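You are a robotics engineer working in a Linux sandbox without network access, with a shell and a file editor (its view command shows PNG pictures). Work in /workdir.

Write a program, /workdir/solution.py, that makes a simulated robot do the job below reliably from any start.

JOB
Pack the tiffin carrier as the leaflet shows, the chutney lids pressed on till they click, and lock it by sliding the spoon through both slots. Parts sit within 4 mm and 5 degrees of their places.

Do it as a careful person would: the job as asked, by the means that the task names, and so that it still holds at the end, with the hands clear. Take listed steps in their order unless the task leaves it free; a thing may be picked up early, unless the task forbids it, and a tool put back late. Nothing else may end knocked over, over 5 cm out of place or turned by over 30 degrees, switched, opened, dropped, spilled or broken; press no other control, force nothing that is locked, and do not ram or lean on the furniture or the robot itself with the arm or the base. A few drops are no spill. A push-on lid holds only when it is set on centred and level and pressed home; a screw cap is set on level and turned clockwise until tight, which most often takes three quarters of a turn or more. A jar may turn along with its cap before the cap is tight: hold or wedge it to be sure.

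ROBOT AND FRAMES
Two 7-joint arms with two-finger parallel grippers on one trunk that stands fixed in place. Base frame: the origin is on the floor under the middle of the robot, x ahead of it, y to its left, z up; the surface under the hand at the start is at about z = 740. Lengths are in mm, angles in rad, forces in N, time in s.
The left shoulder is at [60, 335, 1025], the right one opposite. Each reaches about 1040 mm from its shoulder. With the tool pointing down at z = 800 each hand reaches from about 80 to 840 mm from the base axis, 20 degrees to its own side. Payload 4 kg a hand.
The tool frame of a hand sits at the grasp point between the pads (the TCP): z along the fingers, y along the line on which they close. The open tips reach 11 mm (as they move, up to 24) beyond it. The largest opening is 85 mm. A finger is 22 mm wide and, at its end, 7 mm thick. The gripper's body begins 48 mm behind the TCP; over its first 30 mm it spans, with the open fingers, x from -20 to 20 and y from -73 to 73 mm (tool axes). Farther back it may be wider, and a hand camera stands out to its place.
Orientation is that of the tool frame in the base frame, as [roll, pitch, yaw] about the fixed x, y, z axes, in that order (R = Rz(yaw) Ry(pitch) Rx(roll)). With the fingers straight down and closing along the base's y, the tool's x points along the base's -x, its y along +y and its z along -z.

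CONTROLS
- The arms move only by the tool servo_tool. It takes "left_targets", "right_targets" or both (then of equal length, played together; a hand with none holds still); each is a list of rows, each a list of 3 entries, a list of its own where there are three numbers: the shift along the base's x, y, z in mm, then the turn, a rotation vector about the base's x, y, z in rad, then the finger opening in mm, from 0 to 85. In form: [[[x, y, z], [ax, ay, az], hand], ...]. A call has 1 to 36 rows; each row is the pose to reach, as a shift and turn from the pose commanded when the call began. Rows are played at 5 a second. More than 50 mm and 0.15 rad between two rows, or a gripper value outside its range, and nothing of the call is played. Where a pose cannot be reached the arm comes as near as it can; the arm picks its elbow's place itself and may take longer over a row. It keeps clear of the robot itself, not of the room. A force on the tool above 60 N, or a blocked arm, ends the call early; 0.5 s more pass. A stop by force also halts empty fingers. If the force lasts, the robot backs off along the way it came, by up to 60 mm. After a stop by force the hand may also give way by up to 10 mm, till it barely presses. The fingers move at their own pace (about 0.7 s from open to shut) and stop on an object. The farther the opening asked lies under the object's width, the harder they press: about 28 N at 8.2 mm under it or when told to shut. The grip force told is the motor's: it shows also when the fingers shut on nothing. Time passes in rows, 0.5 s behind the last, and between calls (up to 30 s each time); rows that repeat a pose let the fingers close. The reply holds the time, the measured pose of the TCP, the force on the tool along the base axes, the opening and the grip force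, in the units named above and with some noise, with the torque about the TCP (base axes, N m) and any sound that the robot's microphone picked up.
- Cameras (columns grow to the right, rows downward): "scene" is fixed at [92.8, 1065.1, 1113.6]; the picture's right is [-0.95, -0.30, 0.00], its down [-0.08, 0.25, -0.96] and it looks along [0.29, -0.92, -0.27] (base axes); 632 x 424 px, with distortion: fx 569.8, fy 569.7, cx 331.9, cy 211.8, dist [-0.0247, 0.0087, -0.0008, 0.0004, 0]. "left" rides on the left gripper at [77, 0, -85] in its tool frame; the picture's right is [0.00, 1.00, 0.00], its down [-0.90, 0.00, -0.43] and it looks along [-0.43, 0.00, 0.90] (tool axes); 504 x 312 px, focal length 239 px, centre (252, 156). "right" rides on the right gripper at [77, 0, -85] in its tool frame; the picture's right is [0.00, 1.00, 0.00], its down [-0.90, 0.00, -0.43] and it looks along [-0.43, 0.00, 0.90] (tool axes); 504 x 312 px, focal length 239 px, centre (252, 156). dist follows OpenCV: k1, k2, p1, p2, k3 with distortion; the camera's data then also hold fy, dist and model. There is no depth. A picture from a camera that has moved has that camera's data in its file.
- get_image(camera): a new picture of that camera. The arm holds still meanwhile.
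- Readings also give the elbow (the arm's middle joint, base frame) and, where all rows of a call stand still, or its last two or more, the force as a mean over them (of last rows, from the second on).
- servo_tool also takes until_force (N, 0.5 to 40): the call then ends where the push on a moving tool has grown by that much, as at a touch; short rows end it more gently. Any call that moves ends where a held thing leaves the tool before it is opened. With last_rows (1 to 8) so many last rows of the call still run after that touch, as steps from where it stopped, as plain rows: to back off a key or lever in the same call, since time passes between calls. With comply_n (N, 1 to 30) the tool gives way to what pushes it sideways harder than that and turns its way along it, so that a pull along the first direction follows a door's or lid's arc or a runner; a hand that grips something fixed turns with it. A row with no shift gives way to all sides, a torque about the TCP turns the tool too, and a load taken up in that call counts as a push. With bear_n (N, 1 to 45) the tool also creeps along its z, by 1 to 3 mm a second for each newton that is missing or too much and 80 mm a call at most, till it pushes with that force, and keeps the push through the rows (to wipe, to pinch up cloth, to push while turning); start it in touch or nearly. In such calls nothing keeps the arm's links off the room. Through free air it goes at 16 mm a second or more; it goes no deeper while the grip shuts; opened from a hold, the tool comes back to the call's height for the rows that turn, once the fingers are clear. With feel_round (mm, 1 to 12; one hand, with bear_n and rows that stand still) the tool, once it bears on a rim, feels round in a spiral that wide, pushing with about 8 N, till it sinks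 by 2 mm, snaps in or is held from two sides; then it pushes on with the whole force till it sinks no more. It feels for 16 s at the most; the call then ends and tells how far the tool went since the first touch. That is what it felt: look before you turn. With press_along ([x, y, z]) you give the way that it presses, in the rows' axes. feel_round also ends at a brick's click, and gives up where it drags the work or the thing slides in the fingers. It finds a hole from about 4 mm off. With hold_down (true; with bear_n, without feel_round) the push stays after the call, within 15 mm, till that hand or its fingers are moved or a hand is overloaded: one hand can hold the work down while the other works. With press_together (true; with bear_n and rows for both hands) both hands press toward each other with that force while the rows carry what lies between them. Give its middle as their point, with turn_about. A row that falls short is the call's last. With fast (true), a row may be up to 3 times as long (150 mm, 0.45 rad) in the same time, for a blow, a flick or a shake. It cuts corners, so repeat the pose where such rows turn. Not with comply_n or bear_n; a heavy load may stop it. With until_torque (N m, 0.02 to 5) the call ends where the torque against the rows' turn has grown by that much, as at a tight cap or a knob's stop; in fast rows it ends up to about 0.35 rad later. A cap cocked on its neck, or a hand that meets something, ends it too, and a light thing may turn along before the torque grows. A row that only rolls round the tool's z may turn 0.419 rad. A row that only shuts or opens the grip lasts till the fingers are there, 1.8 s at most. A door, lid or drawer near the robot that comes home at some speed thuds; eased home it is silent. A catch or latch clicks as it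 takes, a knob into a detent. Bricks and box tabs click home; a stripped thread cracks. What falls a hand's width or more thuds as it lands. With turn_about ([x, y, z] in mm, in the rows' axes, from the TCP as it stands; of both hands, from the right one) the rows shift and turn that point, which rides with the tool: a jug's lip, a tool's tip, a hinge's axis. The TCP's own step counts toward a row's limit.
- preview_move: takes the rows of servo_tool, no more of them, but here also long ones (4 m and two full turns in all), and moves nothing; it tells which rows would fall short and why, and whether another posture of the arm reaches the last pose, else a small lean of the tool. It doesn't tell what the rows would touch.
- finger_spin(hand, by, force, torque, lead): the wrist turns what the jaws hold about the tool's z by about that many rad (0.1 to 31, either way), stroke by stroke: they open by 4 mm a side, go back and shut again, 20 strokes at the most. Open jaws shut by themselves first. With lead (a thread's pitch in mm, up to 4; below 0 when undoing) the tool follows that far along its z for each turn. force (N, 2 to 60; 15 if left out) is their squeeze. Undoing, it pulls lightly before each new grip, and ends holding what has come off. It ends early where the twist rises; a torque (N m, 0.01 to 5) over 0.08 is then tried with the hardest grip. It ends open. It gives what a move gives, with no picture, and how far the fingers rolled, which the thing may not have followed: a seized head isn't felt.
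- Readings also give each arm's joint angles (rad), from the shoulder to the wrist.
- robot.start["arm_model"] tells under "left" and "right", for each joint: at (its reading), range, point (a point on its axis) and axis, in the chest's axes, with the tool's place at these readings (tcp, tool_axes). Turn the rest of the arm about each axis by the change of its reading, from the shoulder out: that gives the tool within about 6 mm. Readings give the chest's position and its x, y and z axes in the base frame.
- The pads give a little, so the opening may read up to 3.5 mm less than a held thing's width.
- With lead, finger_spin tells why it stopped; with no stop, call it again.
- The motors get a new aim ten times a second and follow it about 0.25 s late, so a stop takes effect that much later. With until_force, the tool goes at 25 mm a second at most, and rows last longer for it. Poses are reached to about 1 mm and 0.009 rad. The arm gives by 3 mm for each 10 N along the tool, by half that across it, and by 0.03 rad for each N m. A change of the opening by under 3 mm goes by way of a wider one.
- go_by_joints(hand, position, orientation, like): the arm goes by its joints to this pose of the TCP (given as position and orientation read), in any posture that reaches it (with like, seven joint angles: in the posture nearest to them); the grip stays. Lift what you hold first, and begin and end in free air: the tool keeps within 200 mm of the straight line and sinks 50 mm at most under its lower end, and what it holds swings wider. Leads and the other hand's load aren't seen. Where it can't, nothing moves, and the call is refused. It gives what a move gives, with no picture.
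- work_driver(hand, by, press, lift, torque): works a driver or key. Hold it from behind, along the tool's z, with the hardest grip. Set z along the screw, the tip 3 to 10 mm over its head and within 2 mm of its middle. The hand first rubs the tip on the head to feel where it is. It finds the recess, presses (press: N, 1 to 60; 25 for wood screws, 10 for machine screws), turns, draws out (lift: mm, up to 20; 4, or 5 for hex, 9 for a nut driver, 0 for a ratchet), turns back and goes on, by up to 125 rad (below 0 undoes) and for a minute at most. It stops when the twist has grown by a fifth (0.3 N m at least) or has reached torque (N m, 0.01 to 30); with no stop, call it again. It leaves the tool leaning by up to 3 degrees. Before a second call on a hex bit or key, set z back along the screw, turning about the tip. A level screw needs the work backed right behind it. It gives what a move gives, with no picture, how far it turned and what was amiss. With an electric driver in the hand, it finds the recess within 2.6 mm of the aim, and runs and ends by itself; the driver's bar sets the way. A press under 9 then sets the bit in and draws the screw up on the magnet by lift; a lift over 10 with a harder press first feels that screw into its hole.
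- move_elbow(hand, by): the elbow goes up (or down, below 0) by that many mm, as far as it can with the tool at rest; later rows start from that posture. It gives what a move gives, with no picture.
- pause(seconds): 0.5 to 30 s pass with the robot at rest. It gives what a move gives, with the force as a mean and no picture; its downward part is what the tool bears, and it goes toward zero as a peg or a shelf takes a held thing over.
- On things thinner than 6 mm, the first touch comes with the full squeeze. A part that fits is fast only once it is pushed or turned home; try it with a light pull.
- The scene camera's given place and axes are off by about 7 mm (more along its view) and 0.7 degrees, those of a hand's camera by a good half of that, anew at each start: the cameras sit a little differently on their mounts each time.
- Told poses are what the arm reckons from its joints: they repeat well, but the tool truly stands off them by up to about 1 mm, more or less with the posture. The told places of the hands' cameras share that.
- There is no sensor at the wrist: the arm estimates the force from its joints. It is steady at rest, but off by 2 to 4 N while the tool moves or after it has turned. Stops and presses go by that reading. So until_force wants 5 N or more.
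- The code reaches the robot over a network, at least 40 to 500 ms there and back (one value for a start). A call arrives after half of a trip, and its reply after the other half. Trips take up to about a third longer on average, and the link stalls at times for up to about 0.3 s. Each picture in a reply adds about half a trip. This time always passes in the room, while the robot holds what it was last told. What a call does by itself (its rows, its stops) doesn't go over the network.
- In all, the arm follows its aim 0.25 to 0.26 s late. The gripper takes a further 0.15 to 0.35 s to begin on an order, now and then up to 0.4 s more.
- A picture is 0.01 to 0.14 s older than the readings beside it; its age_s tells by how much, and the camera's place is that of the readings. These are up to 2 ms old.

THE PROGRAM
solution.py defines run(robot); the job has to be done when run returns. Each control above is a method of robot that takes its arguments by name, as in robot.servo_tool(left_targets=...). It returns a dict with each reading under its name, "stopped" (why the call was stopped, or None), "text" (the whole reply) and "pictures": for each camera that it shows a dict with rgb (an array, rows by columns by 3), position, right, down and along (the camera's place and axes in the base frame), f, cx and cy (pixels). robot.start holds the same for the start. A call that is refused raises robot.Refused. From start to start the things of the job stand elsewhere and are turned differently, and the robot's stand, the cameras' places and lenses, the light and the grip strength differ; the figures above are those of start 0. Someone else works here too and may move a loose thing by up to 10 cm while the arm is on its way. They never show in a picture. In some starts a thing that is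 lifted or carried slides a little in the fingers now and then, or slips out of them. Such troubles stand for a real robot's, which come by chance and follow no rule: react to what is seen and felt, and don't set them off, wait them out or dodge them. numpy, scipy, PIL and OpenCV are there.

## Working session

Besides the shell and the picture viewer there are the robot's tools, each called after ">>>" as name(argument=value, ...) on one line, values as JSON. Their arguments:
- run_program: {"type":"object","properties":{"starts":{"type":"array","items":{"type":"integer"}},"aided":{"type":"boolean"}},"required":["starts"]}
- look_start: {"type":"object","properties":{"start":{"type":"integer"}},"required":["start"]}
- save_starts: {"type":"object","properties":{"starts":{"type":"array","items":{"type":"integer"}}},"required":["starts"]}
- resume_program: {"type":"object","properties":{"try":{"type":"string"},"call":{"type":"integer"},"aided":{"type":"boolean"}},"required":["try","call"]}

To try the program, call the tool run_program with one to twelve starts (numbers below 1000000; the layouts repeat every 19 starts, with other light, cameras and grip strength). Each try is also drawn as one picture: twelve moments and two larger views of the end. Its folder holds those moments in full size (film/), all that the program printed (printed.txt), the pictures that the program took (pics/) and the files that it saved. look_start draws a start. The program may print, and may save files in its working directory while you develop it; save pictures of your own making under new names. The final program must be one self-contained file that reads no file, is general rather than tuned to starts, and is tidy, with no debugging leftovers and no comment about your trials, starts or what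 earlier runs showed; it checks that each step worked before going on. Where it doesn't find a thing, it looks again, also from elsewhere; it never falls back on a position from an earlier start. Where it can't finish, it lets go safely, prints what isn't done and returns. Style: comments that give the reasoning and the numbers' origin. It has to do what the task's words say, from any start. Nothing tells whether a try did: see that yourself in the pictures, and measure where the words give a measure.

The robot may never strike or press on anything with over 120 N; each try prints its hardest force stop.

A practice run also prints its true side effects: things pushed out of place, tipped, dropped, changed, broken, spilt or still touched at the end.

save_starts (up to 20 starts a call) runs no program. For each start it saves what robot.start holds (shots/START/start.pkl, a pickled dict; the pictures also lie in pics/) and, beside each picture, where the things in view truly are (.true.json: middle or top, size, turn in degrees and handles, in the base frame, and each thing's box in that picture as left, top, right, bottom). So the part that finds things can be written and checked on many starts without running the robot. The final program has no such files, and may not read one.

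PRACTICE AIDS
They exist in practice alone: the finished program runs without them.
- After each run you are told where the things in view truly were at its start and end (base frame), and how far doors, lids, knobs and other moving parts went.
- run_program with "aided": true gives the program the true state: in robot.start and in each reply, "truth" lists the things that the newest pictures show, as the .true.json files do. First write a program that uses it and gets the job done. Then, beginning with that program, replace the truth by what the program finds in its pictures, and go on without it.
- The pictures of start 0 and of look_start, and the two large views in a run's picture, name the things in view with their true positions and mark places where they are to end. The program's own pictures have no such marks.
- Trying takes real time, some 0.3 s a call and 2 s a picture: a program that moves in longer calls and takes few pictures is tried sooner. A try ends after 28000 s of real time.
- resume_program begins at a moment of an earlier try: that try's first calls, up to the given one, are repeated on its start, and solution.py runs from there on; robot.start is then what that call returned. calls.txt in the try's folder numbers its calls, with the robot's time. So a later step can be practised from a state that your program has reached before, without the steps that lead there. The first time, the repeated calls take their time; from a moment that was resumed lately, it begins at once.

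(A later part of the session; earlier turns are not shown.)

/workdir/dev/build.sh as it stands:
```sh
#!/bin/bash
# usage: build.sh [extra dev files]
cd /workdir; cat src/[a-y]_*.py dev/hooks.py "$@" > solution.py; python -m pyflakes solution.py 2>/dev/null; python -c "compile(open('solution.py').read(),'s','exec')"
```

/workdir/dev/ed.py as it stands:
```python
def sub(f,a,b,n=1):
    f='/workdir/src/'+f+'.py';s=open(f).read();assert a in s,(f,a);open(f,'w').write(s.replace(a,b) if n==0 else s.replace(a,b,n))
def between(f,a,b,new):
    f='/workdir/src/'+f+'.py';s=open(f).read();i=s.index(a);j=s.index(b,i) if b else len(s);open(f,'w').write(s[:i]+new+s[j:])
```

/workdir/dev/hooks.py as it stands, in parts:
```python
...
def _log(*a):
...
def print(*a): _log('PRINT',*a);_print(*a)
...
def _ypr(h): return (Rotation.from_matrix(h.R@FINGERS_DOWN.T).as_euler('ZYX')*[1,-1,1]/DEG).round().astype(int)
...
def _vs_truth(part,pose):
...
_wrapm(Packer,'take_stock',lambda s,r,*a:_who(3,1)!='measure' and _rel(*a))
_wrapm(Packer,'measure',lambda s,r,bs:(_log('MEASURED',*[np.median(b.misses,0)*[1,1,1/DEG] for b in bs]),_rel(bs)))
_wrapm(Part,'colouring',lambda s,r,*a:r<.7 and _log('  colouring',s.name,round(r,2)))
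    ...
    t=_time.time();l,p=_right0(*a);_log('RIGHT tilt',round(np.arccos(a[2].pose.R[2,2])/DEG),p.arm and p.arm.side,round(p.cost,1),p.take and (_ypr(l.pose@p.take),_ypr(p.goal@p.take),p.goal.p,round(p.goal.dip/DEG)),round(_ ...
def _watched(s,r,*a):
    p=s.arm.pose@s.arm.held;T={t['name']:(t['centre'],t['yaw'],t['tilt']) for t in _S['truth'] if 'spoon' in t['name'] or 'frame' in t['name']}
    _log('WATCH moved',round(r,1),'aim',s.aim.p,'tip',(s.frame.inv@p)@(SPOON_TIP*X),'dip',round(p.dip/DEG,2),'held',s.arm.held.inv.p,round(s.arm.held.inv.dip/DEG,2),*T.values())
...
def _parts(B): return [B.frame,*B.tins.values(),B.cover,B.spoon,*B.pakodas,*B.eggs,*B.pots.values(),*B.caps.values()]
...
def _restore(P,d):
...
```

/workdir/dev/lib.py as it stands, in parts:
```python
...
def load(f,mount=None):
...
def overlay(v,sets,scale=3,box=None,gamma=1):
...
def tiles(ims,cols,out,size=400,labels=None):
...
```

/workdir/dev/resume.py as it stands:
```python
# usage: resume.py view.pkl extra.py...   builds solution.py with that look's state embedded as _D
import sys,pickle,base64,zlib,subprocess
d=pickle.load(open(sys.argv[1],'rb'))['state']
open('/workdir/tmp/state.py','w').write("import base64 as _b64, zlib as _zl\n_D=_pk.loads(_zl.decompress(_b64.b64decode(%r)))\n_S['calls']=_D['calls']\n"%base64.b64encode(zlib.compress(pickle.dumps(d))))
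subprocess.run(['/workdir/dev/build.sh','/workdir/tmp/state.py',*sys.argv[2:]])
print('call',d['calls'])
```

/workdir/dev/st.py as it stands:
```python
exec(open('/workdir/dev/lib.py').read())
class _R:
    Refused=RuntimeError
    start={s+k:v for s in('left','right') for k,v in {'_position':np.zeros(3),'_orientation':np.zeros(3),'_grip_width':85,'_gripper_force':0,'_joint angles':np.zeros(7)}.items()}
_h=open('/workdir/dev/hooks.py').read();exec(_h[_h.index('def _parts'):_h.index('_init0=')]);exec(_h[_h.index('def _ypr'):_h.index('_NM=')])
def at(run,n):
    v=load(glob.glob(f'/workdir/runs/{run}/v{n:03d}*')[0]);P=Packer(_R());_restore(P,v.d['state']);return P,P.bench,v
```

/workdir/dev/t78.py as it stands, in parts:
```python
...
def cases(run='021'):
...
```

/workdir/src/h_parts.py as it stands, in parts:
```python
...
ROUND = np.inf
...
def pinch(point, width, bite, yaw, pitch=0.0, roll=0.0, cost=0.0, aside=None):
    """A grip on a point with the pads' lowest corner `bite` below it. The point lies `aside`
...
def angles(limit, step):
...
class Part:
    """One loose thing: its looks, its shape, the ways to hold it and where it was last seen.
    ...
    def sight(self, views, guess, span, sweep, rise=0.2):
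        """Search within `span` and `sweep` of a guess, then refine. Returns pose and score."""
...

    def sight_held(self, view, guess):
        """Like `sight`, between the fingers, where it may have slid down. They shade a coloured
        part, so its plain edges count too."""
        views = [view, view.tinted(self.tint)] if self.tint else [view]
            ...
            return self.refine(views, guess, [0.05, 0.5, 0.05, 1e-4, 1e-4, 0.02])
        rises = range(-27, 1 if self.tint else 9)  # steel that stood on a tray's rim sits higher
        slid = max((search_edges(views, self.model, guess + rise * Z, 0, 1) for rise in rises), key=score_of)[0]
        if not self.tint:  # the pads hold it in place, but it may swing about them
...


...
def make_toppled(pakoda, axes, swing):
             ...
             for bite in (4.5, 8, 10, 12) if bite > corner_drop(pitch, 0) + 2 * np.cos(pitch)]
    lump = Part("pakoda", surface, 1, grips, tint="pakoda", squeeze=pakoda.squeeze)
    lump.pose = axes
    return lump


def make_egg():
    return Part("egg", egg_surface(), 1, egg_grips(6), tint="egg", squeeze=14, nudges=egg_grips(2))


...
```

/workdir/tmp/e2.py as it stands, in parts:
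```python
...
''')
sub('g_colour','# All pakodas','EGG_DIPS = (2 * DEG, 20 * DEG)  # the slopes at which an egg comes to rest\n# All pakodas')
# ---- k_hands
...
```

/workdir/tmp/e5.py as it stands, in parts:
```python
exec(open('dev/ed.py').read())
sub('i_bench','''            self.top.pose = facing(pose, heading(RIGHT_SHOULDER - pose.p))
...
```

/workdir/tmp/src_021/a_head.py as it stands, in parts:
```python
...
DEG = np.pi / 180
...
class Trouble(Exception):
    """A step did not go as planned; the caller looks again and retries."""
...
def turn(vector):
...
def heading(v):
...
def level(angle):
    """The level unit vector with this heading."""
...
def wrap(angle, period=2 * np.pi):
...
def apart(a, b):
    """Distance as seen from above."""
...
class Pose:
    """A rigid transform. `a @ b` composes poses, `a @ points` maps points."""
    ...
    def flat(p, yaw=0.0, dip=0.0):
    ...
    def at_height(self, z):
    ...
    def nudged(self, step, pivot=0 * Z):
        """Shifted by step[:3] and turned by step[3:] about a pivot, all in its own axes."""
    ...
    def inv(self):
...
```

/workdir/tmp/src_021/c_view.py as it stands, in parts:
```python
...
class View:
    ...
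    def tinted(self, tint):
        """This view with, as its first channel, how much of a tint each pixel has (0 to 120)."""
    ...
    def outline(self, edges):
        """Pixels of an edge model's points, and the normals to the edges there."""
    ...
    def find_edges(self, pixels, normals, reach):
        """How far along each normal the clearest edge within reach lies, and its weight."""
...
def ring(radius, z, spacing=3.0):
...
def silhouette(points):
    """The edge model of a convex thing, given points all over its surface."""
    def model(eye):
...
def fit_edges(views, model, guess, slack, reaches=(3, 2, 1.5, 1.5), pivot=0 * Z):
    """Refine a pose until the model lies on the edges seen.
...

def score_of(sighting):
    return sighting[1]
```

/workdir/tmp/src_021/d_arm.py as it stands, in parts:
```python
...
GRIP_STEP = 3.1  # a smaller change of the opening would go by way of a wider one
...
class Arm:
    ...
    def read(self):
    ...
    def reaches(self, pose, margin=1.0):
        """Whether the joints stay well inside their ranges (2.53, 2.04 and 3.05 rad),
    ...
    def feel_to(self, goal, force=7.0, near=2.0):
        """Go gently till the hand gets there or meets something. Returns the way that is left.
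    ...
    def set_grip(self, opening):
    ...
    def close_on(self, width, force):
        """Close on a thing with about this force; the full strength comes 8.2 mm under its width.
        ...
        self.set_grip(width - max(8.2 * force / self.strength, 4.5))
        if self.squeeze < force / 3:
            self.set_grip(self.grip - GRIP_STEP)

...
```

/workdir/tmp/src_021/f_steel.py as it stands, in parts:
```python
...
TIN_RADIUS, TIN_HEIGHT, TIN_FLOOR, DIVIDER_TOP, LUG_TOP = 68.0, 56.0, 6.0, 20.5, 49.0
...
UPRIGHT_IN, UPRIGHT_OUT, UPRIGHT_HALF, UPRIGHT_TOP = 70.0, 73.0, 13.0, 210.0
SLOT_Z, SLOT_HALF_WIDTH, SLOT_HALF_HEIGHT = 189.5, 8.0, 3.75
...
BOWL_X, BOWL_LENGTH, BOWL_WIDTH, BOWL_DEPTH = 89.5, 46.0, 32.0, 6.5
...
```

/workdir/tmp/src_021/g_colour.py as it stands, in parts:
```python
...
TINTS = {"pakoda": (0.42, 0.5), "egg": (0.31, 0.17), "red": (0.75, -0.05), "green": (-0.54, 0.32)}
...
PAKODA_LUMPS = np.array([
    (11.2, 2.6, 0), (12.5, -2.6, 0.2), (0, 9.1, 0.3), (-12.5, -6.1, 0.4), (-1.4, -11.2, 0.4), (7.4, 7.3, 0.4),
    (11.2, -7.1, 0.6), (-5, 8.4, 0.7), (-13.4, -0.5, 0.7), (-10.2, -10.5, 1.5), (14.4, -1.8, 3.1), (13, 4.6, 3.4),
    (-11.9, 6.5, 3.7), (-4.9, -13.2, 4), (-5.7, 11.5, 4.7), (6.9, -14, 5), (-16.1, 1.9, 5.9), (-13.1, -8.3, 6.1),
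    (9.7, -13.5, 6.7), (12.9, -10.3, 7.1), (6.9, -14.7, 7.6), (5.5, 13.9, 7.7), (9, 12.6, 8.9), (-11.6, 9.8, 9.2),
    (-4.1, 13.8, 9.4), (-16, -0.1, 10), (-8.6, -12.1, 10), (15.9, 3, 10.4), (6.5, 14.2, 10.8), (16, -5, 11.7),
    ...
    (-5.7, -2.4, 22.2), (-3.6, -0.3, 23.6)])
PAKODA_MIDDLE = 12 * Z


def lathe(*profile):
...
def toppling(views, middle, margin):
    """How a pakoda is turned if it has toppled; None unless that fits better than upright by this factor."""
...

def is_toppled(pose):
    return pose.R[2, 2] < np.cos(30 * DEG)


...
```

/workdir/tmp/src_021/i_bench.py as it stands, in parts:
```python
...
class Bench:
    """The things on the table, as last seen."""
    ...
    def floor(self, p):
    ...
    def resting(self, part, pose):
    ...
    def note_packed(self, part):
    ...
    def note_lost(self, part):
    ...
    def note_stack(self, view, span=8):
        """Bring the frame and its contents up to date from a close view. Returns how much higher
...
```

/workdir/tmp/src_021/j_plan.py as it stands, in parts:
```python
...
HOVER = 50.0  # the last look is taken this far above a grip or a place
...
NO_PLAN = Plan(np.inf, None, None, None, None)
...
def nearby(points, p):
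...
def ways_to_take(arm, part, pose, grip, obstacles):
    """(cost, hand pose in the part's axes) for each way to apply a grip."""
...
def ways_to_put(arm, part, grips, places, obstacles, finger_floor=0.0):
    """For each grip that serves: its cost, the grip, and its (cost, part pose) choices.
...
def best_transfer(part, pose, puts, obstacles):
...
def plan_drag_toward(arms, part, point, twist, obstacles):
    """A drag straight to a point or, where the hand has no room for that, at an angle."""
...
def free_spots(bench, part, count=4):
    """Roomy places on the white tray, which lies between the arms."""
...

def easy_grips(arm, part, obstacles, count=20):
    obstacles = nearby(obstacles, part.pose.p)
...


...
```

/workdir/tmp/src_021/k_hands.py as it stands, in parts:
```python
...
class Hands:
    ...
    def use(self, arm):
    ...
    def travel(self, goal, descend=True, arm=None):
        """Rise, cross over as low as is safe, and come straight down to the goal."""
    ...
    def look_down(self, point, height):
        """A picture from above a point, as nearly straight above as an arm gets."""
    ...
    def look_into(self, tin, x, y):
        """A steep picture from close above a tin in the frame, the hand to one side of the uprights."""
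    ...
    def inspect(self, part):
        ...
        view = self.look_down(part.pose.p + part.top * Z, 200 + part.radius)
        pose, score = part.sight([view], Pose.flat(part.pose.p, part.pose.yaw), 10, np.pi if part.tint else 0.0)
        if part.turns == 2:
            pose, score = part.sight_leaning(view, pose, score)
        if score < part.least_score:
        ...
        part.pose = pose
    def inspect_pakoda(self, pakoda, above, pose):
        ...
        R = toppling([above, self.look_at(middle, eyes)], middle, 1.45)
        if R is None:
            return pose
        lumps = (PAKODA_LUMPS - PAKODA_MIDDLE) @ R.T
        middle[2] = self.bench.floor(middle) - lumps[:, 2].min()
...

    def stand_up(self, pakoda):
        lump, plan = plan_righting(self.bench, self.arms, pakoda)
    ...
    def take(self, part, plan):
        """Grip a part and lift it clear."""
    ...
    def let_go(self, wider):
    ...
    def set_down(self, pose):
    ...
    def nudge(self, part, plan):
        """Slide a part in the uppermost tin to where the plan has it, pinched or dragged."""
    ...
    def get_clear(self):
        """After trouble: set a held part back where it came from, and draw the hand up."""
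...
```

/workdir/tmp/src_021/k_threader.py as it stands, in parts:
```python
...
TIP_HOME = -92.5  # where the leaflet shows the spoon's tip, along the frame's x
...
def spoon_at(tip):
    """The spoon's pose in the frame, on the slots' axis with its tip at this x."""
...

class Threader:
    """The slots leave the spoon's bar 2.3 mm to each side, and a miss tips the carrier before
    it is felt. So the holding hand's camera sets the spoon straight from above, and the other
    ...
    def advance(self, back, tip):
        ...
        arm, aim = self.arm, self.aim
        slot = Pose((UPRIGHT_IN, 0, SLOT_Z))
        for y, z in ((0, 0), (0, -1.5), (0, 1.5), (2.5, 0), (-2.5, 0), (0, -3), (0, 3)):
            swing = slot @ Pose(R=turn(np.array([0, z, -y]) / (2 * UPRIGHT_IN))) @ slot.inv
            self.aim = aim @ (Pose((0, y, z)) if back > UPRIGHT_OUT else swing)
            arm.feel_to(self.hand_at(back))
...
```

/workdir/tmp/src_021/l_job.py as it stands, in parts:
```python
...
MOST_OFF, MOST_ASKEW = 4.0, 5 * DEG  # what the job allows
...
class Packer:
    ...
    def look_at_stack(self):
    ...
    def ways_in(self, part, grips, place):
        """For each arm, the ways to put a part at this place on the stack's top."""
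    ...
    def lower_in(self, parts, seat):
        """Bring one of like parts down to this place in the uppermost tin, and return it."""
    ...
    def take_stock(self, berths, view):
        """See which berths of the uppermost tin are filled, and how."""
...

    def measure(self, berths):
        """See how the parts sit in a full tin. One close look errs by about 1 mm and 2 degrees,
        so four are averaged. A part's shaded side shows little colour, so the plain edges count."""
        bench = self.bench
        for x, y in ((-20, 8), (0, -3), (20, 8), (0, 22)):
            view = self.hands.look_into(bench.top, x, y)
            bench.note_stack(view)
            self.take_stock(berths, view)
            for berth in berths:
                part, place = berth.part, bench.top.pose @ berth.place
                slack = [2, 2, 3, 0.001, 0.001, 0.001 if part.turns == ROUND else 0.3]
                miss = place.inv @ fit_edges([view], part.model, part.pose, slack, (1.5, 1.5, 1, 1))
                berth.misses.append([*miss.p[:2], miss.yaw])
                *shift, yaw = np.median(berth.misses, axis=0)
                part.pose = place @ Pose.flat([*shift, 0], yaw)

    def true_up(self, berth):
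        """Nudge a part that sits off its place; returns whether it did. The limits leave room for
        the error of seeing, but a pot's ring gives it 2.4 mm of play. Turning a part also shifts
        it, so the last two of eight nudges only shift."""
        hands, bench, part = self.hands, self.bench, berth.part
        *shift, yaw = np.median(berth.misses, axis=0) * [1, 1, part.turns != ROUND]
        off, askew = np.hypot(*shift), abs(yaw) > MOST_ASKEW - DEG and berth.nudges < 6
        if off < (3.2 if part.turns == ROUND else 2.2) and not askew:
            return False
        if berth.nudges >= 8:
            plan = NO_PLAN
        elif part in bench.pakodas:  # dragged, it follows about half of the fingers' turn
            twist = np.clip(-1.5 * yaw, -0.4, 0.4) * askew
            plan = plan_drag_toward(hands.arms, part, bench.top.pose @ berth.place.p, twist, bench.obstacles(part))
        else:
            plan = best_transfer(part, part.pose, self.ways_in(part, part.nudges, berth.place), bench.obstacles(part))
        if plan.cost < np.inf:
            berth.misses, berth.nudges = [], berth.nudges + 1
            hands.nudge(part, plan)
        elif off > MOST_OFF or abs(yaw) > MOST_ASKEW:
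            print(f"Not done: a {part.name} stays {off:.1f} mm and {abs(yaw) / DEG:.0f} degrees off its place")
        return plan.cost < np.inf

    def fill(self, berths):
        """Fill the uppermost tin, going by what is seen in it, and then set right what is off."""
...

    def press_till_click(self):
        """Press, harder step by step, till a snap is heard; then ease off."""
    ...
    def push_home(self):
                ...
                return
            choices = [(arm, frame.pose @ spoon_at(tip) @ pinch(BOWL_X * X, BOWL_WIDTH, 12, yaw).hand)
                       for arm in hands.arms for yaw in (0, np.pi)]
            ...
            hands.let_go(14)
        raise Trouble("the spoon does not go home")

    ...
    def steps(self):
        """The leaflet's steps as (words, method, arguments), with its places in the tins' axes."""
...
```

```bash
cd /workdir; cat > tmp/e.py <<'E'
exec(open('dev/ed.py').read())
sub('h_parts','''        rises = range(-27, 1 if self.tint else 9)  # steel that stood on a tray's rim sits higher
''','''        # Any farther down, it would have left the pads. Steel that stood on a tray's rim sits higher.
        rises = range(-6, 1) if self.tint else range(-12, 9)
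''')
sub('d_arm','''        if self.squeeze < force / 3:
''','''        if force - self.squeeze > GRIP_STEP / 8.2 * self.strength / 2:
''')
sub('k_hands','''        pose, score = part.sight([view], Pose.flat(part.pose.p, part.pose.yaw), 10, np.pi if part.tint else 0.0)
        if part.turns == 2:
''','''        pose, score = part.sight([view], Pose.flat(part.pose.p, part.pose.yaw), 10, 0.0)
        if part.tint:
            pose, score = part.sight([view], pose, 8, np.pi)
        elif part.turns == 2:
''')
sub('k_threader','''class Threader:
''','''def swing(y, z):
    """A turn about the first slot, in the frame's axes, that shifts the spoon so far at the second."""
    return Pose().nudged(np.array([0, 0, 0, 0, z, -y]) / (2 * UPRIGHT_IN), np.array([UPRIGHT_IN, 0, SLOT_Z]))


class Threader:
''')
sub('k_threader','''        slot = Pose((UPRIGHT_IN, 0, SLOT_Z))
''','')
sub('k_threader','''            swing = slot @ Pose(R=turn(np.array([0, z, -y]) / (2 * UPRIGHT_IN))) @ slot.inv
''','')
sub('k_threader','else swing)','else swing(y, z))')
between('l_job','            choices = [(arm, frame.pose @ spoon_at(tip)','        raise Trouble("the spoon does not go home")','''            choices = [(arm, spoon_at(tip) @ pinch(BOWL_X * X, BOWL_WIDTH, 12, yaw).hand)
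                       for arm in hands.arms for yaw in (0, np.pi)]
            arm, hand = min(choices, key=lambda choice: (not choice[0].reaches(frame.pose @ choice[1]),
                                                         choice[0] is not hands.arm))
            hands.use(arm)
            hands.travel(frame.pose @ hand + HOVER * Z)
            arm.set_grip(BOWL_WIDTH + 14)
            arm.feel_to(frame.pose @ hand)
            arm.close_on(BOWL_WIDTH, 14)
            # A tip that is still short of the second slot hangs about 5 mm too low for it.
            for y, z in ((0, 0), (0, 7), (0, 4), (0, 10), (3, 7), (-3, 7)):
                aim = frame.pose @ swing(y, z)
                if z:
                    arm.feel_to(aim @ (hand + (5 - UPRIGHT_IN - tip) * X))
                if arm.feel_to(aim @ (hand + (TIP_HOME - tip) * X)) < 12:
                    break
            spoon.pose = frame.pose @ spoon_at(TIP_HOME)
            hands.let_go(14)
''')
E
python tmp/e.py; cat > dev/t82.py <<'E'
exec(open('/workdir/dev/st.py').read())
import collections
NM={'red tin':'red-b','yellow tin':'yellow-b','green tin':'green-b','tiffin lid':'tiffin lid','pakoda':'pakoda','egg':'egg','red pot':'tomato','green pot':'mint'}
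A=_parts(Bench());R=collections.defaultdict(list)
for f in sorted(glob.glob('runs/02[01]*/v*check_load*')+glob.glob('runs/01[579]*/v*check_load*')):
    v=load(f);st=v.d['state'];a=st['arms'][v.side=='right']
    if a[3] is None: continue
    p=A[a[3]]
    if not p.tint or p.name not in NM: continue
    g=v.tool@Pose(*a[4]);T=[t for t in v.d['truth'] or [] if NM[p.name] in t['name'] and apart(g.p,t['centre'])<10]
    if not T: continue
    t=max(T,key=lambda t:t['centre'][2]);c=Z*t['size'][2]/2*(p.name!='egg');e0=g@c-t['centre']
    if abs(e0[2])>9: continue
    q,s=p.sight_held(v,g);e=q@c-t['centre'];R[p.name].append([*e0,*e,s])
    if abs(e[2])>4.5 or abs(e0[2])>3.5: print(f[5:22],p.name,e0,e,round(s,2))
for k,r in R.items(): r=np.array(r);print(k,len(r),r.mean(0),r.std(0),r[:,6].min())
E
time python dev/t82.py
```

```text
015_start52/v088_ green pot [-0.2   1.09  5.45] [-0.17  1.08 -0.47] 0.59
015_start67/v039_ pakoda [-2.09 -2.03 -3.67] [-2.09 -2.02 -0.72] 0.25
021_start3/v024_l pakoda [0.46 2.48 3.81] [0.35 0.19 3.8 ] 0.33
021_start3/v025_l pakoda [0.44 0.37 4.49] [0.45 0.37 2.68] 0.35
pakoda 332 [ 0.05 -0.11  0.04  0.04 -0.22  0.21  0.35] [1.2  1.14 0.79 1.16 1.1  0.91 0.04] 0.2418354488148987
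egg 72 [-0.25 -0.42  0.66 -0.19 -0.41  0.32  0.4 ] [1.12 1.32 0.66 1.1  1.29 0.66 0.05] 0.24434319822874012
green pot 36 [-0.25  0.26  0.02 -0.31  0.05 -0.37  0.51] [1.14 1.2  1.1  1.13 1.27 0.51 0.05] 0.41831819981877694
red pot 36 [-0.14 -0.4  -0.29 -0.15 -0.49 -0.26  0.54] [1.25 1.4  0.71 1.26 1.41 0.96 0.04] 0.4411766155745588
real	1m9.557s
user	1m7.031s
sys	0m0.696s
```

```bash
cd /workdir; cat > tmp/e.py <<'E'
exec(open('dev/ed.py').read())
sub('c_view','''def score_of(sighting):''','''def edge_gap(view, model, pose):
    """The mean gap in pixels between a model and the edges seen next to it."""
    gaps, weights = view.find_edges(*view.outline(pose @ model(pose.inv @ view.camera.p)), 2.5)
    return np.average(np.minimum(abs(gaps), 1.5), weights=weights + 1e-9)


def score_of(sighting):''')
sub('h_parts','''    def sight_held(self''','''    def sight_shaded(self, view, guess):
        """Refine a sighting in a tin. There a part's shaded side shows little colour, so the plain
        edges count. If they fit badly, the other yaws are tried. Returns the pose and the gap."""
        def fit(yaw):
            pose = fit_edges([view], self.model, guess @ Pose.flat(0 * Z, yaw), slack, (1.5, 1.5, 1, 1))
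            return pose, edge_gap(view, self.model, pose)

        slack = [2, 2, 3, 0.001, 0.001, 0.001 if self.turns == ROUND else 0.3]
        pose, gap = fit(0)
        if gap > UPRIGHT_GAP and self.name == "pakoda":
            turned = min(map(fit, angles(180, 15)[1:]), key=score_of)
            if turned[1] < 0.7 * gap:
                return turned
        return pose, gap

    def sight_held(self''')
sub('g_colour','''PAKODA_MIDDLE = 12 * Z
''','''PAKODA_MIDDLE = 12 * Z
UPRIGHT_GAP = 0.58  # pixels between hull and edges in a tin: about 0.4 if it stands, 0.7 if it has toppled
''')
sub('g_colour','''def is_toppled(pose):''','''def lying(view, middle, R, floor):
    """The pose of a toppled pakoda that is turned so, near this middle."""
    lumps = (PAKODA_LUMPS - PAKODA_MIDDLE) @ R.T
    guess = Pose([*middle[:2], floor - lumps[:, 2].min()])
    found = fit_edges([view.tinted(TINTS["pakoda"])], silhouette(lumps), guess, [3, 3, 0.01, 1e-4, 1e-4, 1e-4])
    return Pose(found.p - R @ PAKODA_MIDDLE, R)


def is_toppled(pose):''')
between('k_hands','''        if R is None:
            return pose
        lumps''','    def stand_up','''        return pose if R is None else lying(above, middle, R, self.bench.floor(middle))

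''')
sub('h_parts','''def make_egg():''','''def make_upturned(pakoda, finger_floor):
    """A stand-in for a pakoda that has toppled in a tin. The dividers keep the pads so high that
    they only hold across its upturned foot."""
    axes = Pose.flat(pakoda.pose @ (3 * Z), heading(pakoda.pose.R[:, 2])).at_height(finger_floor)
    grips = [pinch(0 * Z, 28, 0, yaw + skew, pitch, cost=(skew / (10 * DEG)) ** 2)
             for yaw in (0, np.pi) for skew in angles(30, 10) for pitch in angles(30, 7.5)]
    return stand_in(pakoda, axes, grips)


def stand_in(pakoda, axes, grips):
    lump = Part("pakoda", axes.inv @ pakoda.pose @ pakoda.surface, 1, grips, tint="pakoda", squeeze=pakoda.squeeze)
    lump.pose, lump.least_score = axes, 0.25
    return lump


def make_egg():''')
sub('h_parts','''    lump = Part("pakoda", surface, 1, grips, tint="pakoda", squeeze=pakoda.squeeze)
    lump.pose = axes
    return lump
''','''    return stand_in(pakoda, axes, grips)
''')
sub('j_plan','''def easy_grips(''','''def plan_lift_out(bench, arms, pakoda):
    """A transfer of a toppled pakoda from the uppermost tin to a free spot. Returns the stand-in and the plan."""
    lump, obstacles = make_upturned(pakoda, bench.top.pose.p[2] + DIVIDER_TOP), bench.obstacles(pakoda)
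    places = [Pose.flat(spot - lump.bottom * Z, yaw) for spot in free_spots(bench, pakoda, 2)
              for yaw in angles(180, 30)[1:]]
    puts = {arm: ways_to_put(arm, lump, easy_grips(arm, lump, obstacles), places, obstacles) for arm in arms}
    return lump, best_transfer(lump, lump.pose, puts, obstacles)


def easy_grips(''')
between('l_job','    def measure(self','    def press_till_click','''    def measure(self, berths):
        """See how the parts sit in a full tin, and return the views. One close look errs by about
        1 mm and 2 degrees, so four are averaged."""
        bench, views = self.bench, []
        for x, y in ((-20, 8), (0, -3), (20, 8), (0, 22)):
            views.append(self.hands.look_into(bench.top, x, y))
            bench.note_stack(views[-1])
            self.take_stock(berths, views[-1])
            for berth in berths:
                part, place = berth.part, bench.top.pose @ berth.place
                pose, gap = part.sight_shaded(views[-1], part.pose)
                if abs(wrap(pose.yaw - part.pose.yaw)) > 20 * DEG:  # the earlier looks were led astray
                    berth.misses = []
                berth.misses.append([*(place.inv @ pose).p[:2], (place.inv @ pose).yaw, gap])
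                *shift, yaw, _ = np.median(berth.misses, axis=0)
                part.pose = place @ Pose.flat([*shift, 0], yaw)
        return views

    def lift_out(self, berth, views):
        """Try to take a pakoda that seems to have toppled out of its berth. Returns whether it was touched."""
        hands, bench, pakoda = self.hands, self.bench, berth.part
        middle = pakoda.pose @ PAKODA_MIDDLE
        R = toppling(views, middle, 1.2)
        if R is None or R[2, 2] > 0.3:  # one that merely leans on a divider falls back when it is dragged off
            return False
        pakoda.pose = lying(views[-1], middle, R, bench.top.pose.p[2] + TIN_FLOOR)
        lump, plan = plan_lift_out(bench, hands.arms, pakoda)
        berth.misses, berth.nudges = [], berth.nudges + 1
        if plan.cost == np.inf:  # there is more room for the fingers nearer to the tin's middle
            inward = bench.top.pose @ (berth.place.p * [0.7, 0.7, 1])
            plan = plan_drag_toward(hands.arms, pakoda, inward, 0.4, bench.obstacles(pakoda))
            if plan.cost < np.inf:
                hands.nudge(pakoda, plan)
            return True
        hands.take(lump, plan)
        bench.note_lost(pakoda)
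        berth.part = None
        hands.set_down(plan.goal)
        pakoda.pose = bench.resting(pakoda, lump.pose)
        return True

    def true_up(self, berth, views):
        """Nudge a part that sits off its place; returns whether it did. The limits leave room for
        the error of seeing, but a pot's ring gives it 2.4 mm of play. Turning a part also shifts
        it, so the last two of eight nudges only shift."""
        hands, bench, part = self.hands, self.bench, berth.part
        *shift, yaw, gap = np.median(berth.misses, axis=0) * [1, 1, part.turns != ROUND, part in bench.pakodas]
        if gap > UPRIGHT_GAP and berth.nudges < 8 and self.lift_out(berth, views):
            return True
        off, askew = np.hypot(*shift), abs(yaw) > MOST_ASKEW - DEG and berth.nudges < 6
        if off < (3.2 if part.turns == ROUND else 2.2) and not askew:
            return False
        if berth.nudges >= 8:
            plan = NO_PLAN
        elif part in bench.pakodas:  # dragged, it follows about half of the fingers' turn
            twist = np.clip(-1.5 * yaw, -0.4, 0.4) * askew
            plan = plan_drag_toward(hands.arms, part, bench.top.pose @ berth.place.p, twist, bench.obstacles(part))
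        else:
            plan = best_transfer(part, part.pose, self.ways_in(part, part.nudges, berth.place), bench.obstacles(part))
        if plan.cost < np.inf:
            berth.misses, berth.nudges = [], berth.nudges + 1
            hands.nudge(part, plan)
        elif off > MOST_OFF or abs(yaw) > MOST_ASKEW:
            print(f"Not done: a {part.name} stays {off:.1f} mm and {abs(yaw) / DEG:.0f} degrees off its place")
        return plan.cost < np.inf

    def fill(self, berths):
        """Fill the uppermost tin, going by what is seen in it, and then set right what is off."""
        self.take_stock(berths, self.look_at_stack())
        while True:
            for berth in berths:
                if not berth.part:
                    berth.part, berth.misses, berth.nudges = self.lower_in(berth.parts, berth.place), [], 0
                    self.bench.note_packed(berth.part)
                    self.hands.let_go(7)
                    self.take_stock(berths, self.look_at_stack())
            views = self.measure(berths)
            if not [berth for berth in berths if self.true_up(berth, views)]:
                return

''')
s=open('dev/hooks.py').read().replace("np.median(b.misses,0)*[1,1,1/DEG]","np.median(b.misses,0)*[1,1,1/DEG,100]")
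s=s.replace("def _watched(","""_lift0=plan_lift_out
def plan_lift_out(*a):
    l,p=_lift0(*a);_log('LIFT tilt',round(np.arccos(a[2].pose.R[2,2])/DEG),'axis',round(l.pose.yaw/DEG),a[0].top.pose.inv@l.pose.p,p.arm and p.arm.side,round(p.cost,1),p.take and _ypr(p.take),_vs_truth(a[2],a[2].pose));return l,p
def _watched(""");open('dev/hooks.py','w').write(s)
E
python tmp/e.py; cat > dev/t83.py <<'E'
__name__='x'
exec(open('/workdir/dev/t78.py').read())
ims=[];G=[]
for s,n,P,B,V in cases():
    for p in B.pakodas:
        t=min([t for t in V[-1].d['truth'] if 'pakoda' in t['name']],key=lambda t:apart(p.pose.p,t['centre']))
        bad=t['tilt']>10 or abs(wrap(p.pose.yaw/DEG-t['yaw'],360))>20
        r=[p.sight_shaded(v,p.pose) for v in V];g=np.median([x[1] for x in r]);ye=[round(wrap(x[0].yaw/DEG-t['yaw'],360)) for x in r]
        if not bad: G.append(g)
        if bad or g>.55 or max(map(abs,ye))>20:
            print(s,n,t['tilt'],round(g,2),ye,end=' ')
            mid=p.pose@PAKODA_MIDDLE;R=toppling(V,mid,1.2);old=p.pose
            if R is not None:
                p.pose=lying(V[-1],mid,R,B.top.pose.p[2]+6);l,pl=plan_lift_out(B,P.hands.arms,p)
                print(round(np.arccos(R[2,2])/DEG),pl.cost,pl.take and _ypr(pl.take),end='')
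                ims.append(overlay(V[-1],[p.pose@p.model(p.pose.inv@V[-1].camera.p),p.pose@ring(12,0)],6,'a',.7));p.pose=old
            print()
print(np.percentile(G,[50,90,99,100]));tiles(ims,5,'tmp/a.png',280)
E
python dev/t83.py
```

```text
4 109 0 0.3 [2, 1, 5, 1] 
4 115 0 0.32 [1, 2, 4, 1] 
7 060 108 0.75 [-159, -159, -158, -158] 96 inf None
7 073 108 0.7 [-135, -134, -139, -138] 85 inf None
7 088 108 0.6 [-130, -119, -111, -62] 86 inf None
7 093 108 0.69 [42, -48, -50, -112] 82 inf None
71 076 53 0.72 [-4, -1, -6, 0] 52 inf None
76 062 0 0.57 [-1, 1, 0, -3] 53 inf None
89 068 69 0.61 [164, 169, 167, 163] 70 16.18812627765889 [-30 -22   0]
89 078 87 0.65 [-173, -163, -163, -165] 86 31.348505334331076 [-20 -30   0]
89 093 96 0.62 [22, 153, 150, 153] 97 inf None
89 108 107 0.61 [172, -104, 171, 42] 104 inf None
92 062 0 0.55 [0, -1, -1, 0] 34 17.032988607972023 [ 10 -30   0]
[0.41 0.48 0.54 0.57]
```

View /workdir/tmp/a.png

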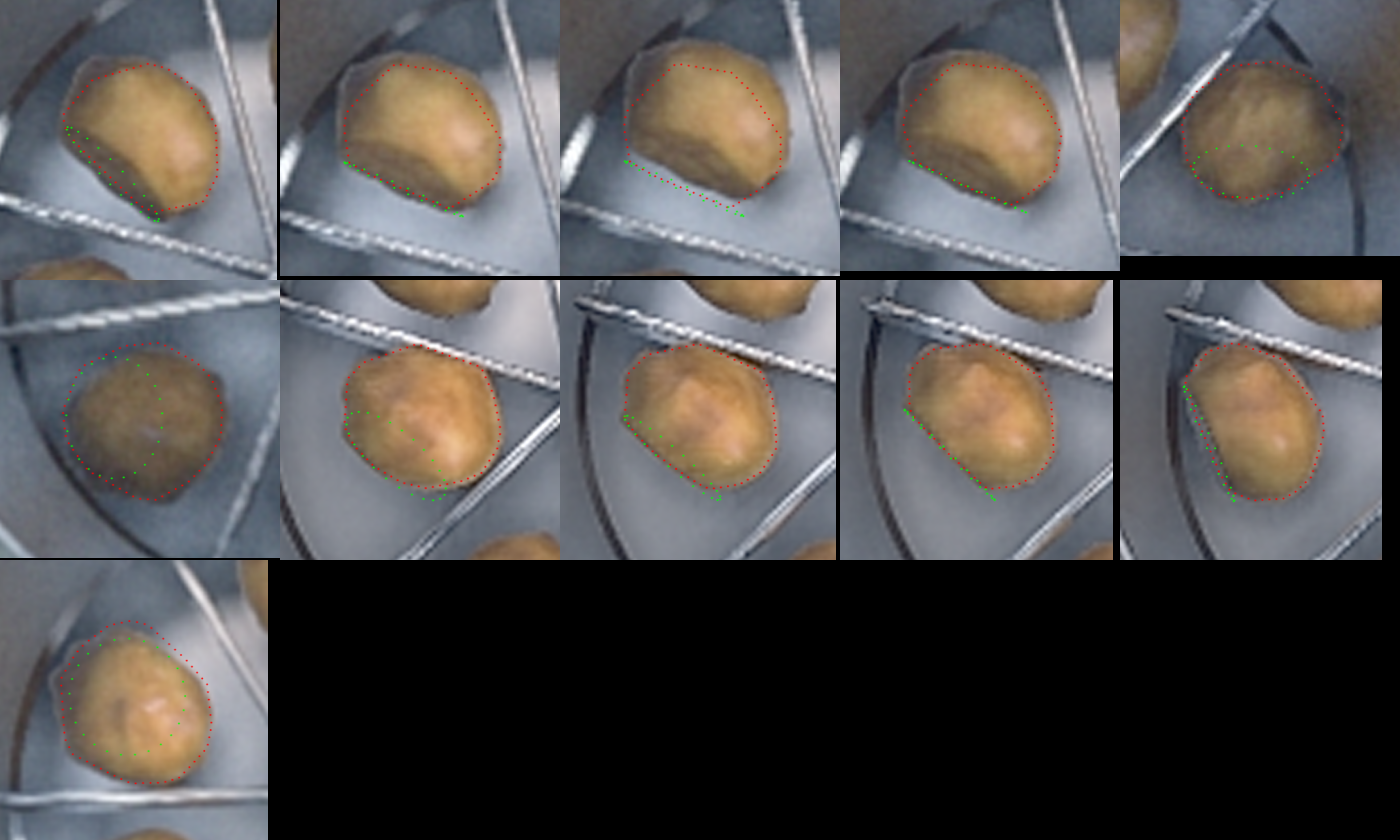

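```bash
cd /workdir; cat > tmp/e.py <<'E'
exec(open('dev/ed.py').read())
sub('l_job','R[2, 2] > 0.3:','R[2, 2] > 0.45:')
sub('g_colour','UPRIGHT_GAP = 0.58','UPRIGHT_GAP = 0.56')
sub('g_colour','''    found = fit_edges([view.tinted(TINTS["pakoda"])], silhouette(lumps), guess, [3, 3, 0.01, 1e-4, 1e-4, 1e-4])''','''    found = fit_edges([view, view.tinted(TINTS["pakoda"])], silhouette(lumps), guess, [3, 3, 0.01, 1e-4, 1e-4, 1e-4])''')
E
python tmp/e.py; cat > dev/x10.py <<'E'
def _main(robot):
    P=Packer(robot);_restore(P,_D);H,B=P.hands,P.bench
    bs=P.steps()[1][2][:2]
    for b in bs: b.part=min([p for p in B.pakodas if p in B.packed],key=lambda p:apart(p.pose.p,(B.top.pose@b.place).p))
    def stop(*a): P.hands.look_down(min([p for p in B.pakodas if p in B.loose],key=lambda p:apart(p.pose.p,H.arm.pose.p)).pose.p,220);raise RuntimeError('out')
    P.lower_in=stop
    for k in range(4):
        try: P.fill(bs);return
        except Trouble as t: print(t);H.get_clear()
E
python dev/resume.py $(ls runs/021_start7/v036*) dev/x10.py
```

```text
call 186
```

>>> resume_program(try="021_start7", call=186, aided=true)

```text
start 7: the program ran to its end; ended at 969 s after 347 calls; force stops 0; side effects: none; picture: runs/023_start7/film.png
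truly, at the start (base frame, mm): tiffin frame middle [463.0, 228.0, 845.0], turned -90.0 degrees; red-banded tin middle [524.0, 420.0, 772.0], turned -90.0 degrees; yellow-banded tin middle [374.0, 590.0, 772.0], turned -90.0 degrees; green-banded tin middle [374.0, 420.0, 772.0], turned -90.0 degrees; fried pakoda middle [575.0, 173.0, 752.0], turned -53.0 degrees; fried pakoda middle [259.0, 278.0, 752.0], turned 140.0 degrees; fried pakoda middle [400.0, -247.0, 752.0], turned 110.0 degrees; fried pakoda middle [441.0, 0.0, 756.0], turned 123.0 degrees; fried pakoda middle [346.0, 232.0, 752.0], turned -70.0 degrees; fried pakoda middle [344.0, -304.0, 752.0], turned -84.0 degrees; hard-boiled egg middle [345.0, -142.0, 764.0], turned -90.0 degrees; hard-boiled egg middle [363.0, -65.0, 764.0], turned -116.0 degrees; mint chutney pot middle [274.0, 23.0, 756.0], turned -136.0 degrees; tomato chutney pot middle [280.0, 197.0, 756.0], turned -165.0 degrees; tiffin lid middle [524.0, 590.0, 755.0], turned -90.0 degrees; locking spoon middle [551.0, -43.0, 757.0], turned -90.0 degrees
truly, at the end (base frame, mm): tiffin frame middle [463.0, 228.0, 845.0], turned -90.0 degrees; red-banded tin middle [463.0, 227.0, 774.0], turned -90.0 degrees; yellow-banded tin middle [374.0, 590.0, 772.0], turned -90.0 degrees; green-banded tin middle [374.0, 420.0, 772.0], turned -90.0 degrees; fried pakoda middle [575.0, 173.0, 752.0], turned -53.0 degrees; fried pakoda middle [259.0, 278.0, 752.0], turned 140.0 degrees; fried pakoda middle [485.0, 264.0, 764.0], turned 88.0 degrees; fried pakoda middle [441.0, 0.0, 756.0], turned 123.0 degrees; fried pakoda middle [346.0, 232.0, 752.0], turned -70.0 degrees; fried pakoda middle [484.0, 189.0, 764.0], turned -59.0 degrees; hard-boiled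 egg middle [345.0, -142.0, 764.0], turned -90.0 degrees; hard-boiled egg middle [363.0, -65.0, 764.0], turned -116.0 degrees; mint chutney pot middle [274.0, 23.0, 756.0], turned -136.0 degrees; tomato chutney pot middle [280.0, 197.0, 756.0], turned -165.0 degrees; tiffin lid middle [524.0, 590.0, 755.0], turned -90.0 degrees; locking spoon middle [551.0, -43.0, 757.0], turned -90.0 degrees
sim 968.3 real 870 pics 40
```

```bash
cd /workdir; grep -E "LIFT|MEASURED|REL|PRINT|NUDGED|grip|feel_to" runs/023_start7/log.txt | sed 's/red tin \[[^]]*\]//' | cut -c1-170
```

```text
387s c192 REL  -90.0 0 (0.4,-0.8 1d t0|-0.3,-0.2 1) (-5.7,-2.7 8d t108|-6.2,1.0 -151)
394s c197 REL  -90.0 0 (0.4,-0.8 1d t0|0.2,-0.3 1) (-5.7,-2.7 8d t108|-4.8,0.3 -151)
404s c203 REL  -90.0 0 (0.4,-0.8 1d t0|-0.0,-0.3 -3) (-5.7,-2.7 8d t108|-4.5,0.8 -150)
413s c209 REL  -90.0 0 (0.4,-0.8 1d t0|0.2,-0.2 -1) (-5.7,-2.7 8d t108|-3.8,0.5 -150)
422s c215 REL  -90.0 0 (0.4,-0.8 1d t0|0.0,-0.3 1) (-5.7,-2.7 8d t108|-3.7,0.2 -149)
422s c215 MEASURED [-0.3 -0.2  0.3 40.5] [  -4.1    0.3 -149.8   70.1]
422s c215 REL  -90.0 0 (0.4,-0.8 1d t0|-0.3,-0.2 0) (-5.7,-2.7 8d t108|-4.1,0.3 -150)
422s c215 LIFT tilt 91 axis -24 [-36.2  11.6  20.5] None inf None err [-2.7  1.7  4.1] yaw -166.8 ttilt 108 dip -85.0
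422s c215 NUDGED pakoda [  6.2 -11.4   0. ] 22.9 [-44 -66 -42] 15.7
433s c218   grip 0.0 -> 0.0 36.0 F [0.9, 3.2, 0.8]
440s c222   feel_to left 0.5 [-0.2 -0.1 -0.5] z 812.3 F [-1.8, -2.5, -0.4]
475s c243 REL  -90.0 0 (0.4,-0.8 1d t0|-0.3,-0.1 0) (-5.7,-2.7 8d t108|-4.8,0.5 -136)
484s c249 REL  -90.0 0 (0.4,-0.8 1d t0|-0.0,-0.1 -0) (-5.7,-2.7 8d t108|-5.6,1.3 34)
492s c255 REL  -90.0 0 (0.4,-0.8 1d t0|0.1,-0.1 0) (-5.7,-2.7 8d t108|-5.1,1.4 34)
501s c261 REL  -90.0 0 (0.4,-0.8 1d t0|0.1,-0.3 1) (-5.7,-2.7 8d t108|-6.9,-0.5 34)
501s c261 MEASURED [-0.3 -0.2  0.3 40.9] [  -7.7   -1.8 -159.2   57. ]
501s c261 REL  -90.0 0 (0.4,-0.8 1d t0|-0.3,-0.2 0) (-5.7,-2.7 8d t108|-7.7,-1.8 -159)
501s c261 LIFT tilt 90 axis -24 [-33.5  11.2  20.5] None inf None err [-3.  -1.   4.2] yaw 179.7 ttilt 108 dip -80.1
501s c261 NUDGED pakoda [ 6.6 -8.6  0. ] 22.9 [-47 -65 -40] 8.8
511s c264   grip 0.0 -> 0.0 35.8 F [-2.9, -1.5, -1.1]
518s c268   feel_to left 0.5 [-0.4 -0.2 -0. ] z 813.0 F [0.5, -1.5, 1.0]
553s c289 REL  -90.0 0 (0.4,-0.8 1d t0|-0.2,-0.2 0) (-5.7,-2.7 8d t108|-4.9,0.6 -149)
562s c295 REL  -90.0 0 (0.4,-0.8 1d t0|0.0,-0.2 -0) (-5.7,-2.7 8d t108|-4.3,0.7 -151)
571s c301 REL  -90.0 0 (0.4,-0.8 1d t0|0.1,-0.1 0) (-5.7,-2.7 8d t108|-3.9,0.4 -150)
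580s c307 REL  -90.0 0 (0.4,-0.8 1d t0|0.2,-0.2 1) (-5.7,-2.7 8d t108|-3.9,0.5 -151)
580s c307 MEASURED [-0.3 -0.2  0.3 40. ] [  -4.2    0.4 -150.8   74. ]
580s c307 REL  -90.0 0 (0.4,-0.8 1d t0|-0.3,-0.2 0) (-5.7,-2.7 8d t108|-4.2,0.4 -151)
580s c307 LIFT tilt 92 axis -23 [-35.3  11.6  20.5] None inf None err [-2.7  0.9  4. ] yaw -158.7 ttilt 108 dip -86.0
580s c307 NUDGED pakoda [  6.2 -10.5   0. ] 22.9 [-44 -65 -43] 13.6
592s c310   grip 0.0 -> 0.0 35.6 F [0.7, -1.3, 0.4]
599s c314   feel_to left 0.5 [-0.2  0.5 -0.2] z 812.4 F [-0.8, -0.6, 0.2]
634s c335 REL  -90.0 0 (0.4,-0.8 1d t0|-0.2,-0.2 0) (-5.7,-2.7 8d t108|-5.0,1.5 -128)
642s c341 REL  -90.0 0 (0.4,-0.8 1d t0|0.0,-0.1 -0) (-5.7,-2.7 8d t108|-4.4,0.7 -136)
651s c347 REL  -90.0 0 (0.4,-0.8 1d t0|0.1,0.0 0) (-5.7,-2.7 8d t108|-4.2,0.6 -137)
660s c353 REL  -90.0 0 (0.4,-0.8 1d t0|-0.0,-0.2 0) (-5.7,-2.7 8d t108|-6.5,-0.3 27)
660s c353 MEASURED [-0.3 -0.2  0.3 40. ] [-4.6  0.5 23.7 62.7]
660s c353 REL  -90.0 0 (0.4,-0.8 1d t0|-0.3,-0.2 0) (-5.7,-2.7 8d t108|-4.6,0.5 24)
660s c353 LIFT tilt 91 axis -24 [-35.4  11.9  20.5] None inf None err [-2.3  0.8  4. ] yaw -159.9 ttilt 108 dip -86.4
660s c353 NUDGED pakoda [  5.9 -10.6   0. ] 22.9 [-42 -66 -42] 13.0
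671s c356   grip 0.0 -> 0.0 33.0 F [-2.1, -1.4, -1.6]
678s c360   feel_to left 1.0 [ 0.2  0.9 -0.4] z 812.2 F [-2.5, 1.4, 1.6]
713s c381 REL  -90.0 0 (0.4,-0.8 1d t0|-0.4,0.0 0) (-5.7,-2.7 8d t108|-5.1,1.7 -129)
722s c387 REL  -90.0 0 (0.4,-0.8 1d t0|-0.1,-0.1 0) (-5.7,-2.7 8d t108|-4.6,1.3 -136)
731s c394 REL  -90.0 0 (0.4,-0.8 1d t0|0.2,-0.0 0) (-5.7,-2.7 8d t108|-4.1,2.3 -105)
741s c401 REL  -90.0 0 (0.4,-0.8 1d t0|-0.0,-0.3 0) (-5.7,-2.7 8d t108|-4.1,2.1 -107)
741s c401 MEASURED [-0.3 -0.2  0.  40. ] [ -5.5   2.6 -83.9  48.3]
741s c401 REL  -90.0 0 (0.4,-0.8 1d t0|-0.3,-0.2 0) (-5.7,-2.7 8d t108|-5.5,2.6 -84)
741s c401 NUDGED pakoda [5.  3.4 0. ] 22.9 [164  15   0] 3.2
753s c405   grip 0.0 -> 0.0 35.7 F [-1.3, -0.2, -1.9]
760s c409   feel_to left 0.7 [ 0.5  0.2 -0.5] z 800.3 F [2.1, -0.4, 0.0]
779s c420 REL  -90.0 0 (0.4,-0.8 1d t0|-0.1,-0.3 0) (0.0,-0.6 28d t108|-1.5,4.1 -61)
788s c426 REL  -90.0 0 (0.4,-0.8 1d t0|-0.0,-0.1 -0) (0.0,-0.6 28d t108|-1.5,4.5 -60)
796s c432 REL  -90.0 0 (0.4,-0.8 1d t0|0.2,-0.3 0) (0.0,-0.6 28d t108|0.1,4.6 -58)
806s c438 REL  -90.0 0 (0.4,-0.8 1d t0|-0.0,-0.2 0) (0.0,-0.6 28d t108|-0.6,0.7 -60)
806s c438 MEASURED [-0.3 -0.2  0.  41.2] [  0.1  -0.1 -16.2  65.5]
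806s c438 REL  -90.0 0 (0.4,-0.8 1d t0|-0.3,-0.2 0) (0.0,-0.6 28d t108|0.1,-0.1 -16)
806s c438 LIFT tilt 86 axis -6 [-36.8  11.7  20.5] None inf None err [-2.8 -0.9  4.2] yaw 165.8 ttilt 108 dip -70.0
806s c438 NUDGED pakoda [  6.4 -11.1   0. ] 22.9 [-73 -49 -58] 21.6
816s c441   grip 0.0 -> 0.0 35.3 F [0.7, 0.6, -0.9]
823s c445   feel_to left 0.3 [ 0.1 -0.1 -0.2] z 813.0 F [1.6, 0.9, -0.9]
858s c466 REL  -90.0 0 (0.4,-0.8 1d t0|-0.2,-0.2 0) (0.0,-0.6 28d t108|0.0,1.9 -143)
867s c472 REL  -90.0 0 (0.4,-0.8 1d t0|-0.1,-0.2 -0) (0.0,-0.6 28d t108|0.3,2.3 -142)
876s c479 REL  -90.0 0 (0.4,-0.8 1d t0|0.1,-0.3 -0) (0.0,-0.6 28d t108|0.7,-0.6 -144)
886s c486 REL  -90.0 0 (0.4,-0.8 1d t0|-0.1,-0.2 0) (0.0,-0.6 28d t108|0.4,-0.7 -145)
886s c486 MEASURED [-0.3 -0.2 -0.  41.2] [   0.4    0.9 -145.2   82.3]
886s c486 REL  -90.0 0 (0.4,-0.8 1d t0|-0.3,-0.2 -0) (0.0,-0.6 28d t108|0.4,0.9 -145)
886s c486 LIFT tilt 94 axis -7 [-37.1  12.1  20.5] None inf None err [-2.7 -0.7  3.4] yaw -175.7 ttilt 108 dip -63.7
886s c486 NUDGED pakoda [  5.9 -11.3   0. ] 22.9 [-87 -54 -69] 25.8
900s c490   grip 0.0 -> 0.0 36.3 F [-1.3, -0.1, -1.3]
907s c494   feel_to left 0.5 [-0.3 -0.1 -0.3] z 811.9 F [-0.1, 0.8, 0.7]
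942s c515 REL  -90.0 0 (0.4,-0.8 1d t0|-0.2,-0.1 -0) (0.0,-0.6 28d t108|0.5,2.0 -125)
951s c521 REL  -90.0 0 (0.4,-0.8 1d t0|0.1,-0.2 -0) (0.0,-0.6 28d t108|0.1,2.6 -130)
959s c527 REL  -90.0 0 (0.4,-0.8 1d t0|0.1,-0.2 -0) (0.0,-0.6 28d t108|0.7,2.7 -124)
968s c533 REL  -90.0 0 (0.4,-0.8 1d t0|0.1,-0.3 0) (0.0,-0.6 28d t108|0.4,-0.7 -130)
968s c533 MEASURED [-0.3 -0.2 -0.  41.2] [  0.2  -0.1 -15.7  63.8]
968s c533 REL  -90.0 0 (0.4,-0.8 1d t0|-0.3,-0.2 -0) (0.0,-0.6 28d t108|0.2,-0.1 -16)
```

```bash
cd /workdir; sed -i 's/grips = \[pinch(0 \* Z, 28, 0, yaw + skew/grips = [pinch(0 * Z, 29, 0, yaw + skew/' src/h_parts.py; cat > dev/t84.py <<'E'
exec(open('/workdir/dev/st.py').read())
P,B,v=at('021_start7',63);T=B.top.pose
for ang in (150,30,90):
    p=min(B.pakodas,key=lambda p:apart(p.pose.p,T@(43*level(ang*DEG))));old=p.pose
    for r in (32,37,43):
        out=[]
        for ax in range(0,360,20):
            R=T.R@turn(Z*(ang+ax)*DEG)@turn(Y*108*DEG);p.pose=Pose(T@(r*level(ang*DEG)+18*Z)-R@PAKODA_MIDDLE,R)
            l=make_upturned(p,T.p[2]+DIVIDER_TOP);ob=nearby(B.obstacles(p),p.pose.p)
            c=min(g.cost+ways_to_take(a,l,l.pose,g,ob)[0][0] for a in P.hands.arms for g in l.grips)
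            out.append('  -' if c==np.inf else '%3d'%c)
        print('%3d'%ang,r,*out,flush=True)
    p.pose=old
E
python dev/t84.py
```

```text
150 32  18   -  15   7  16   -   -   -  12   7  10   -   -   -  17  21  17  11
150 37  14   -  17   -   -   -   -   -  23   -   -   -   -   -   -   -  18  14
150 43  15   -   -   -   -   -   -   -   -   -   -   -   -   -   -   -  27  11
 30 32  22   -  30  25  17  27   -   -  13   7  11   -   -   -  21   7  13   -
 30 37  25   -   -   -   -   -   -   -   -   -  23   -   -   -   -   -  17   -
 30 43  11  14  36   -   -   -   -   -   -   -   -   -   -   -   -   -   -   -
 90 32   -  16   8   6  24   -   -  29  13   7  18   -   -   -  24   6   8  16
 90 37  17  16   8  22   -   -   -  34  15   7  15   -   -   -   -  22   6   7
 90 43  16  10  17   -   -   -   -   -   -   -   -   -   -   -   -   -  17   6
```

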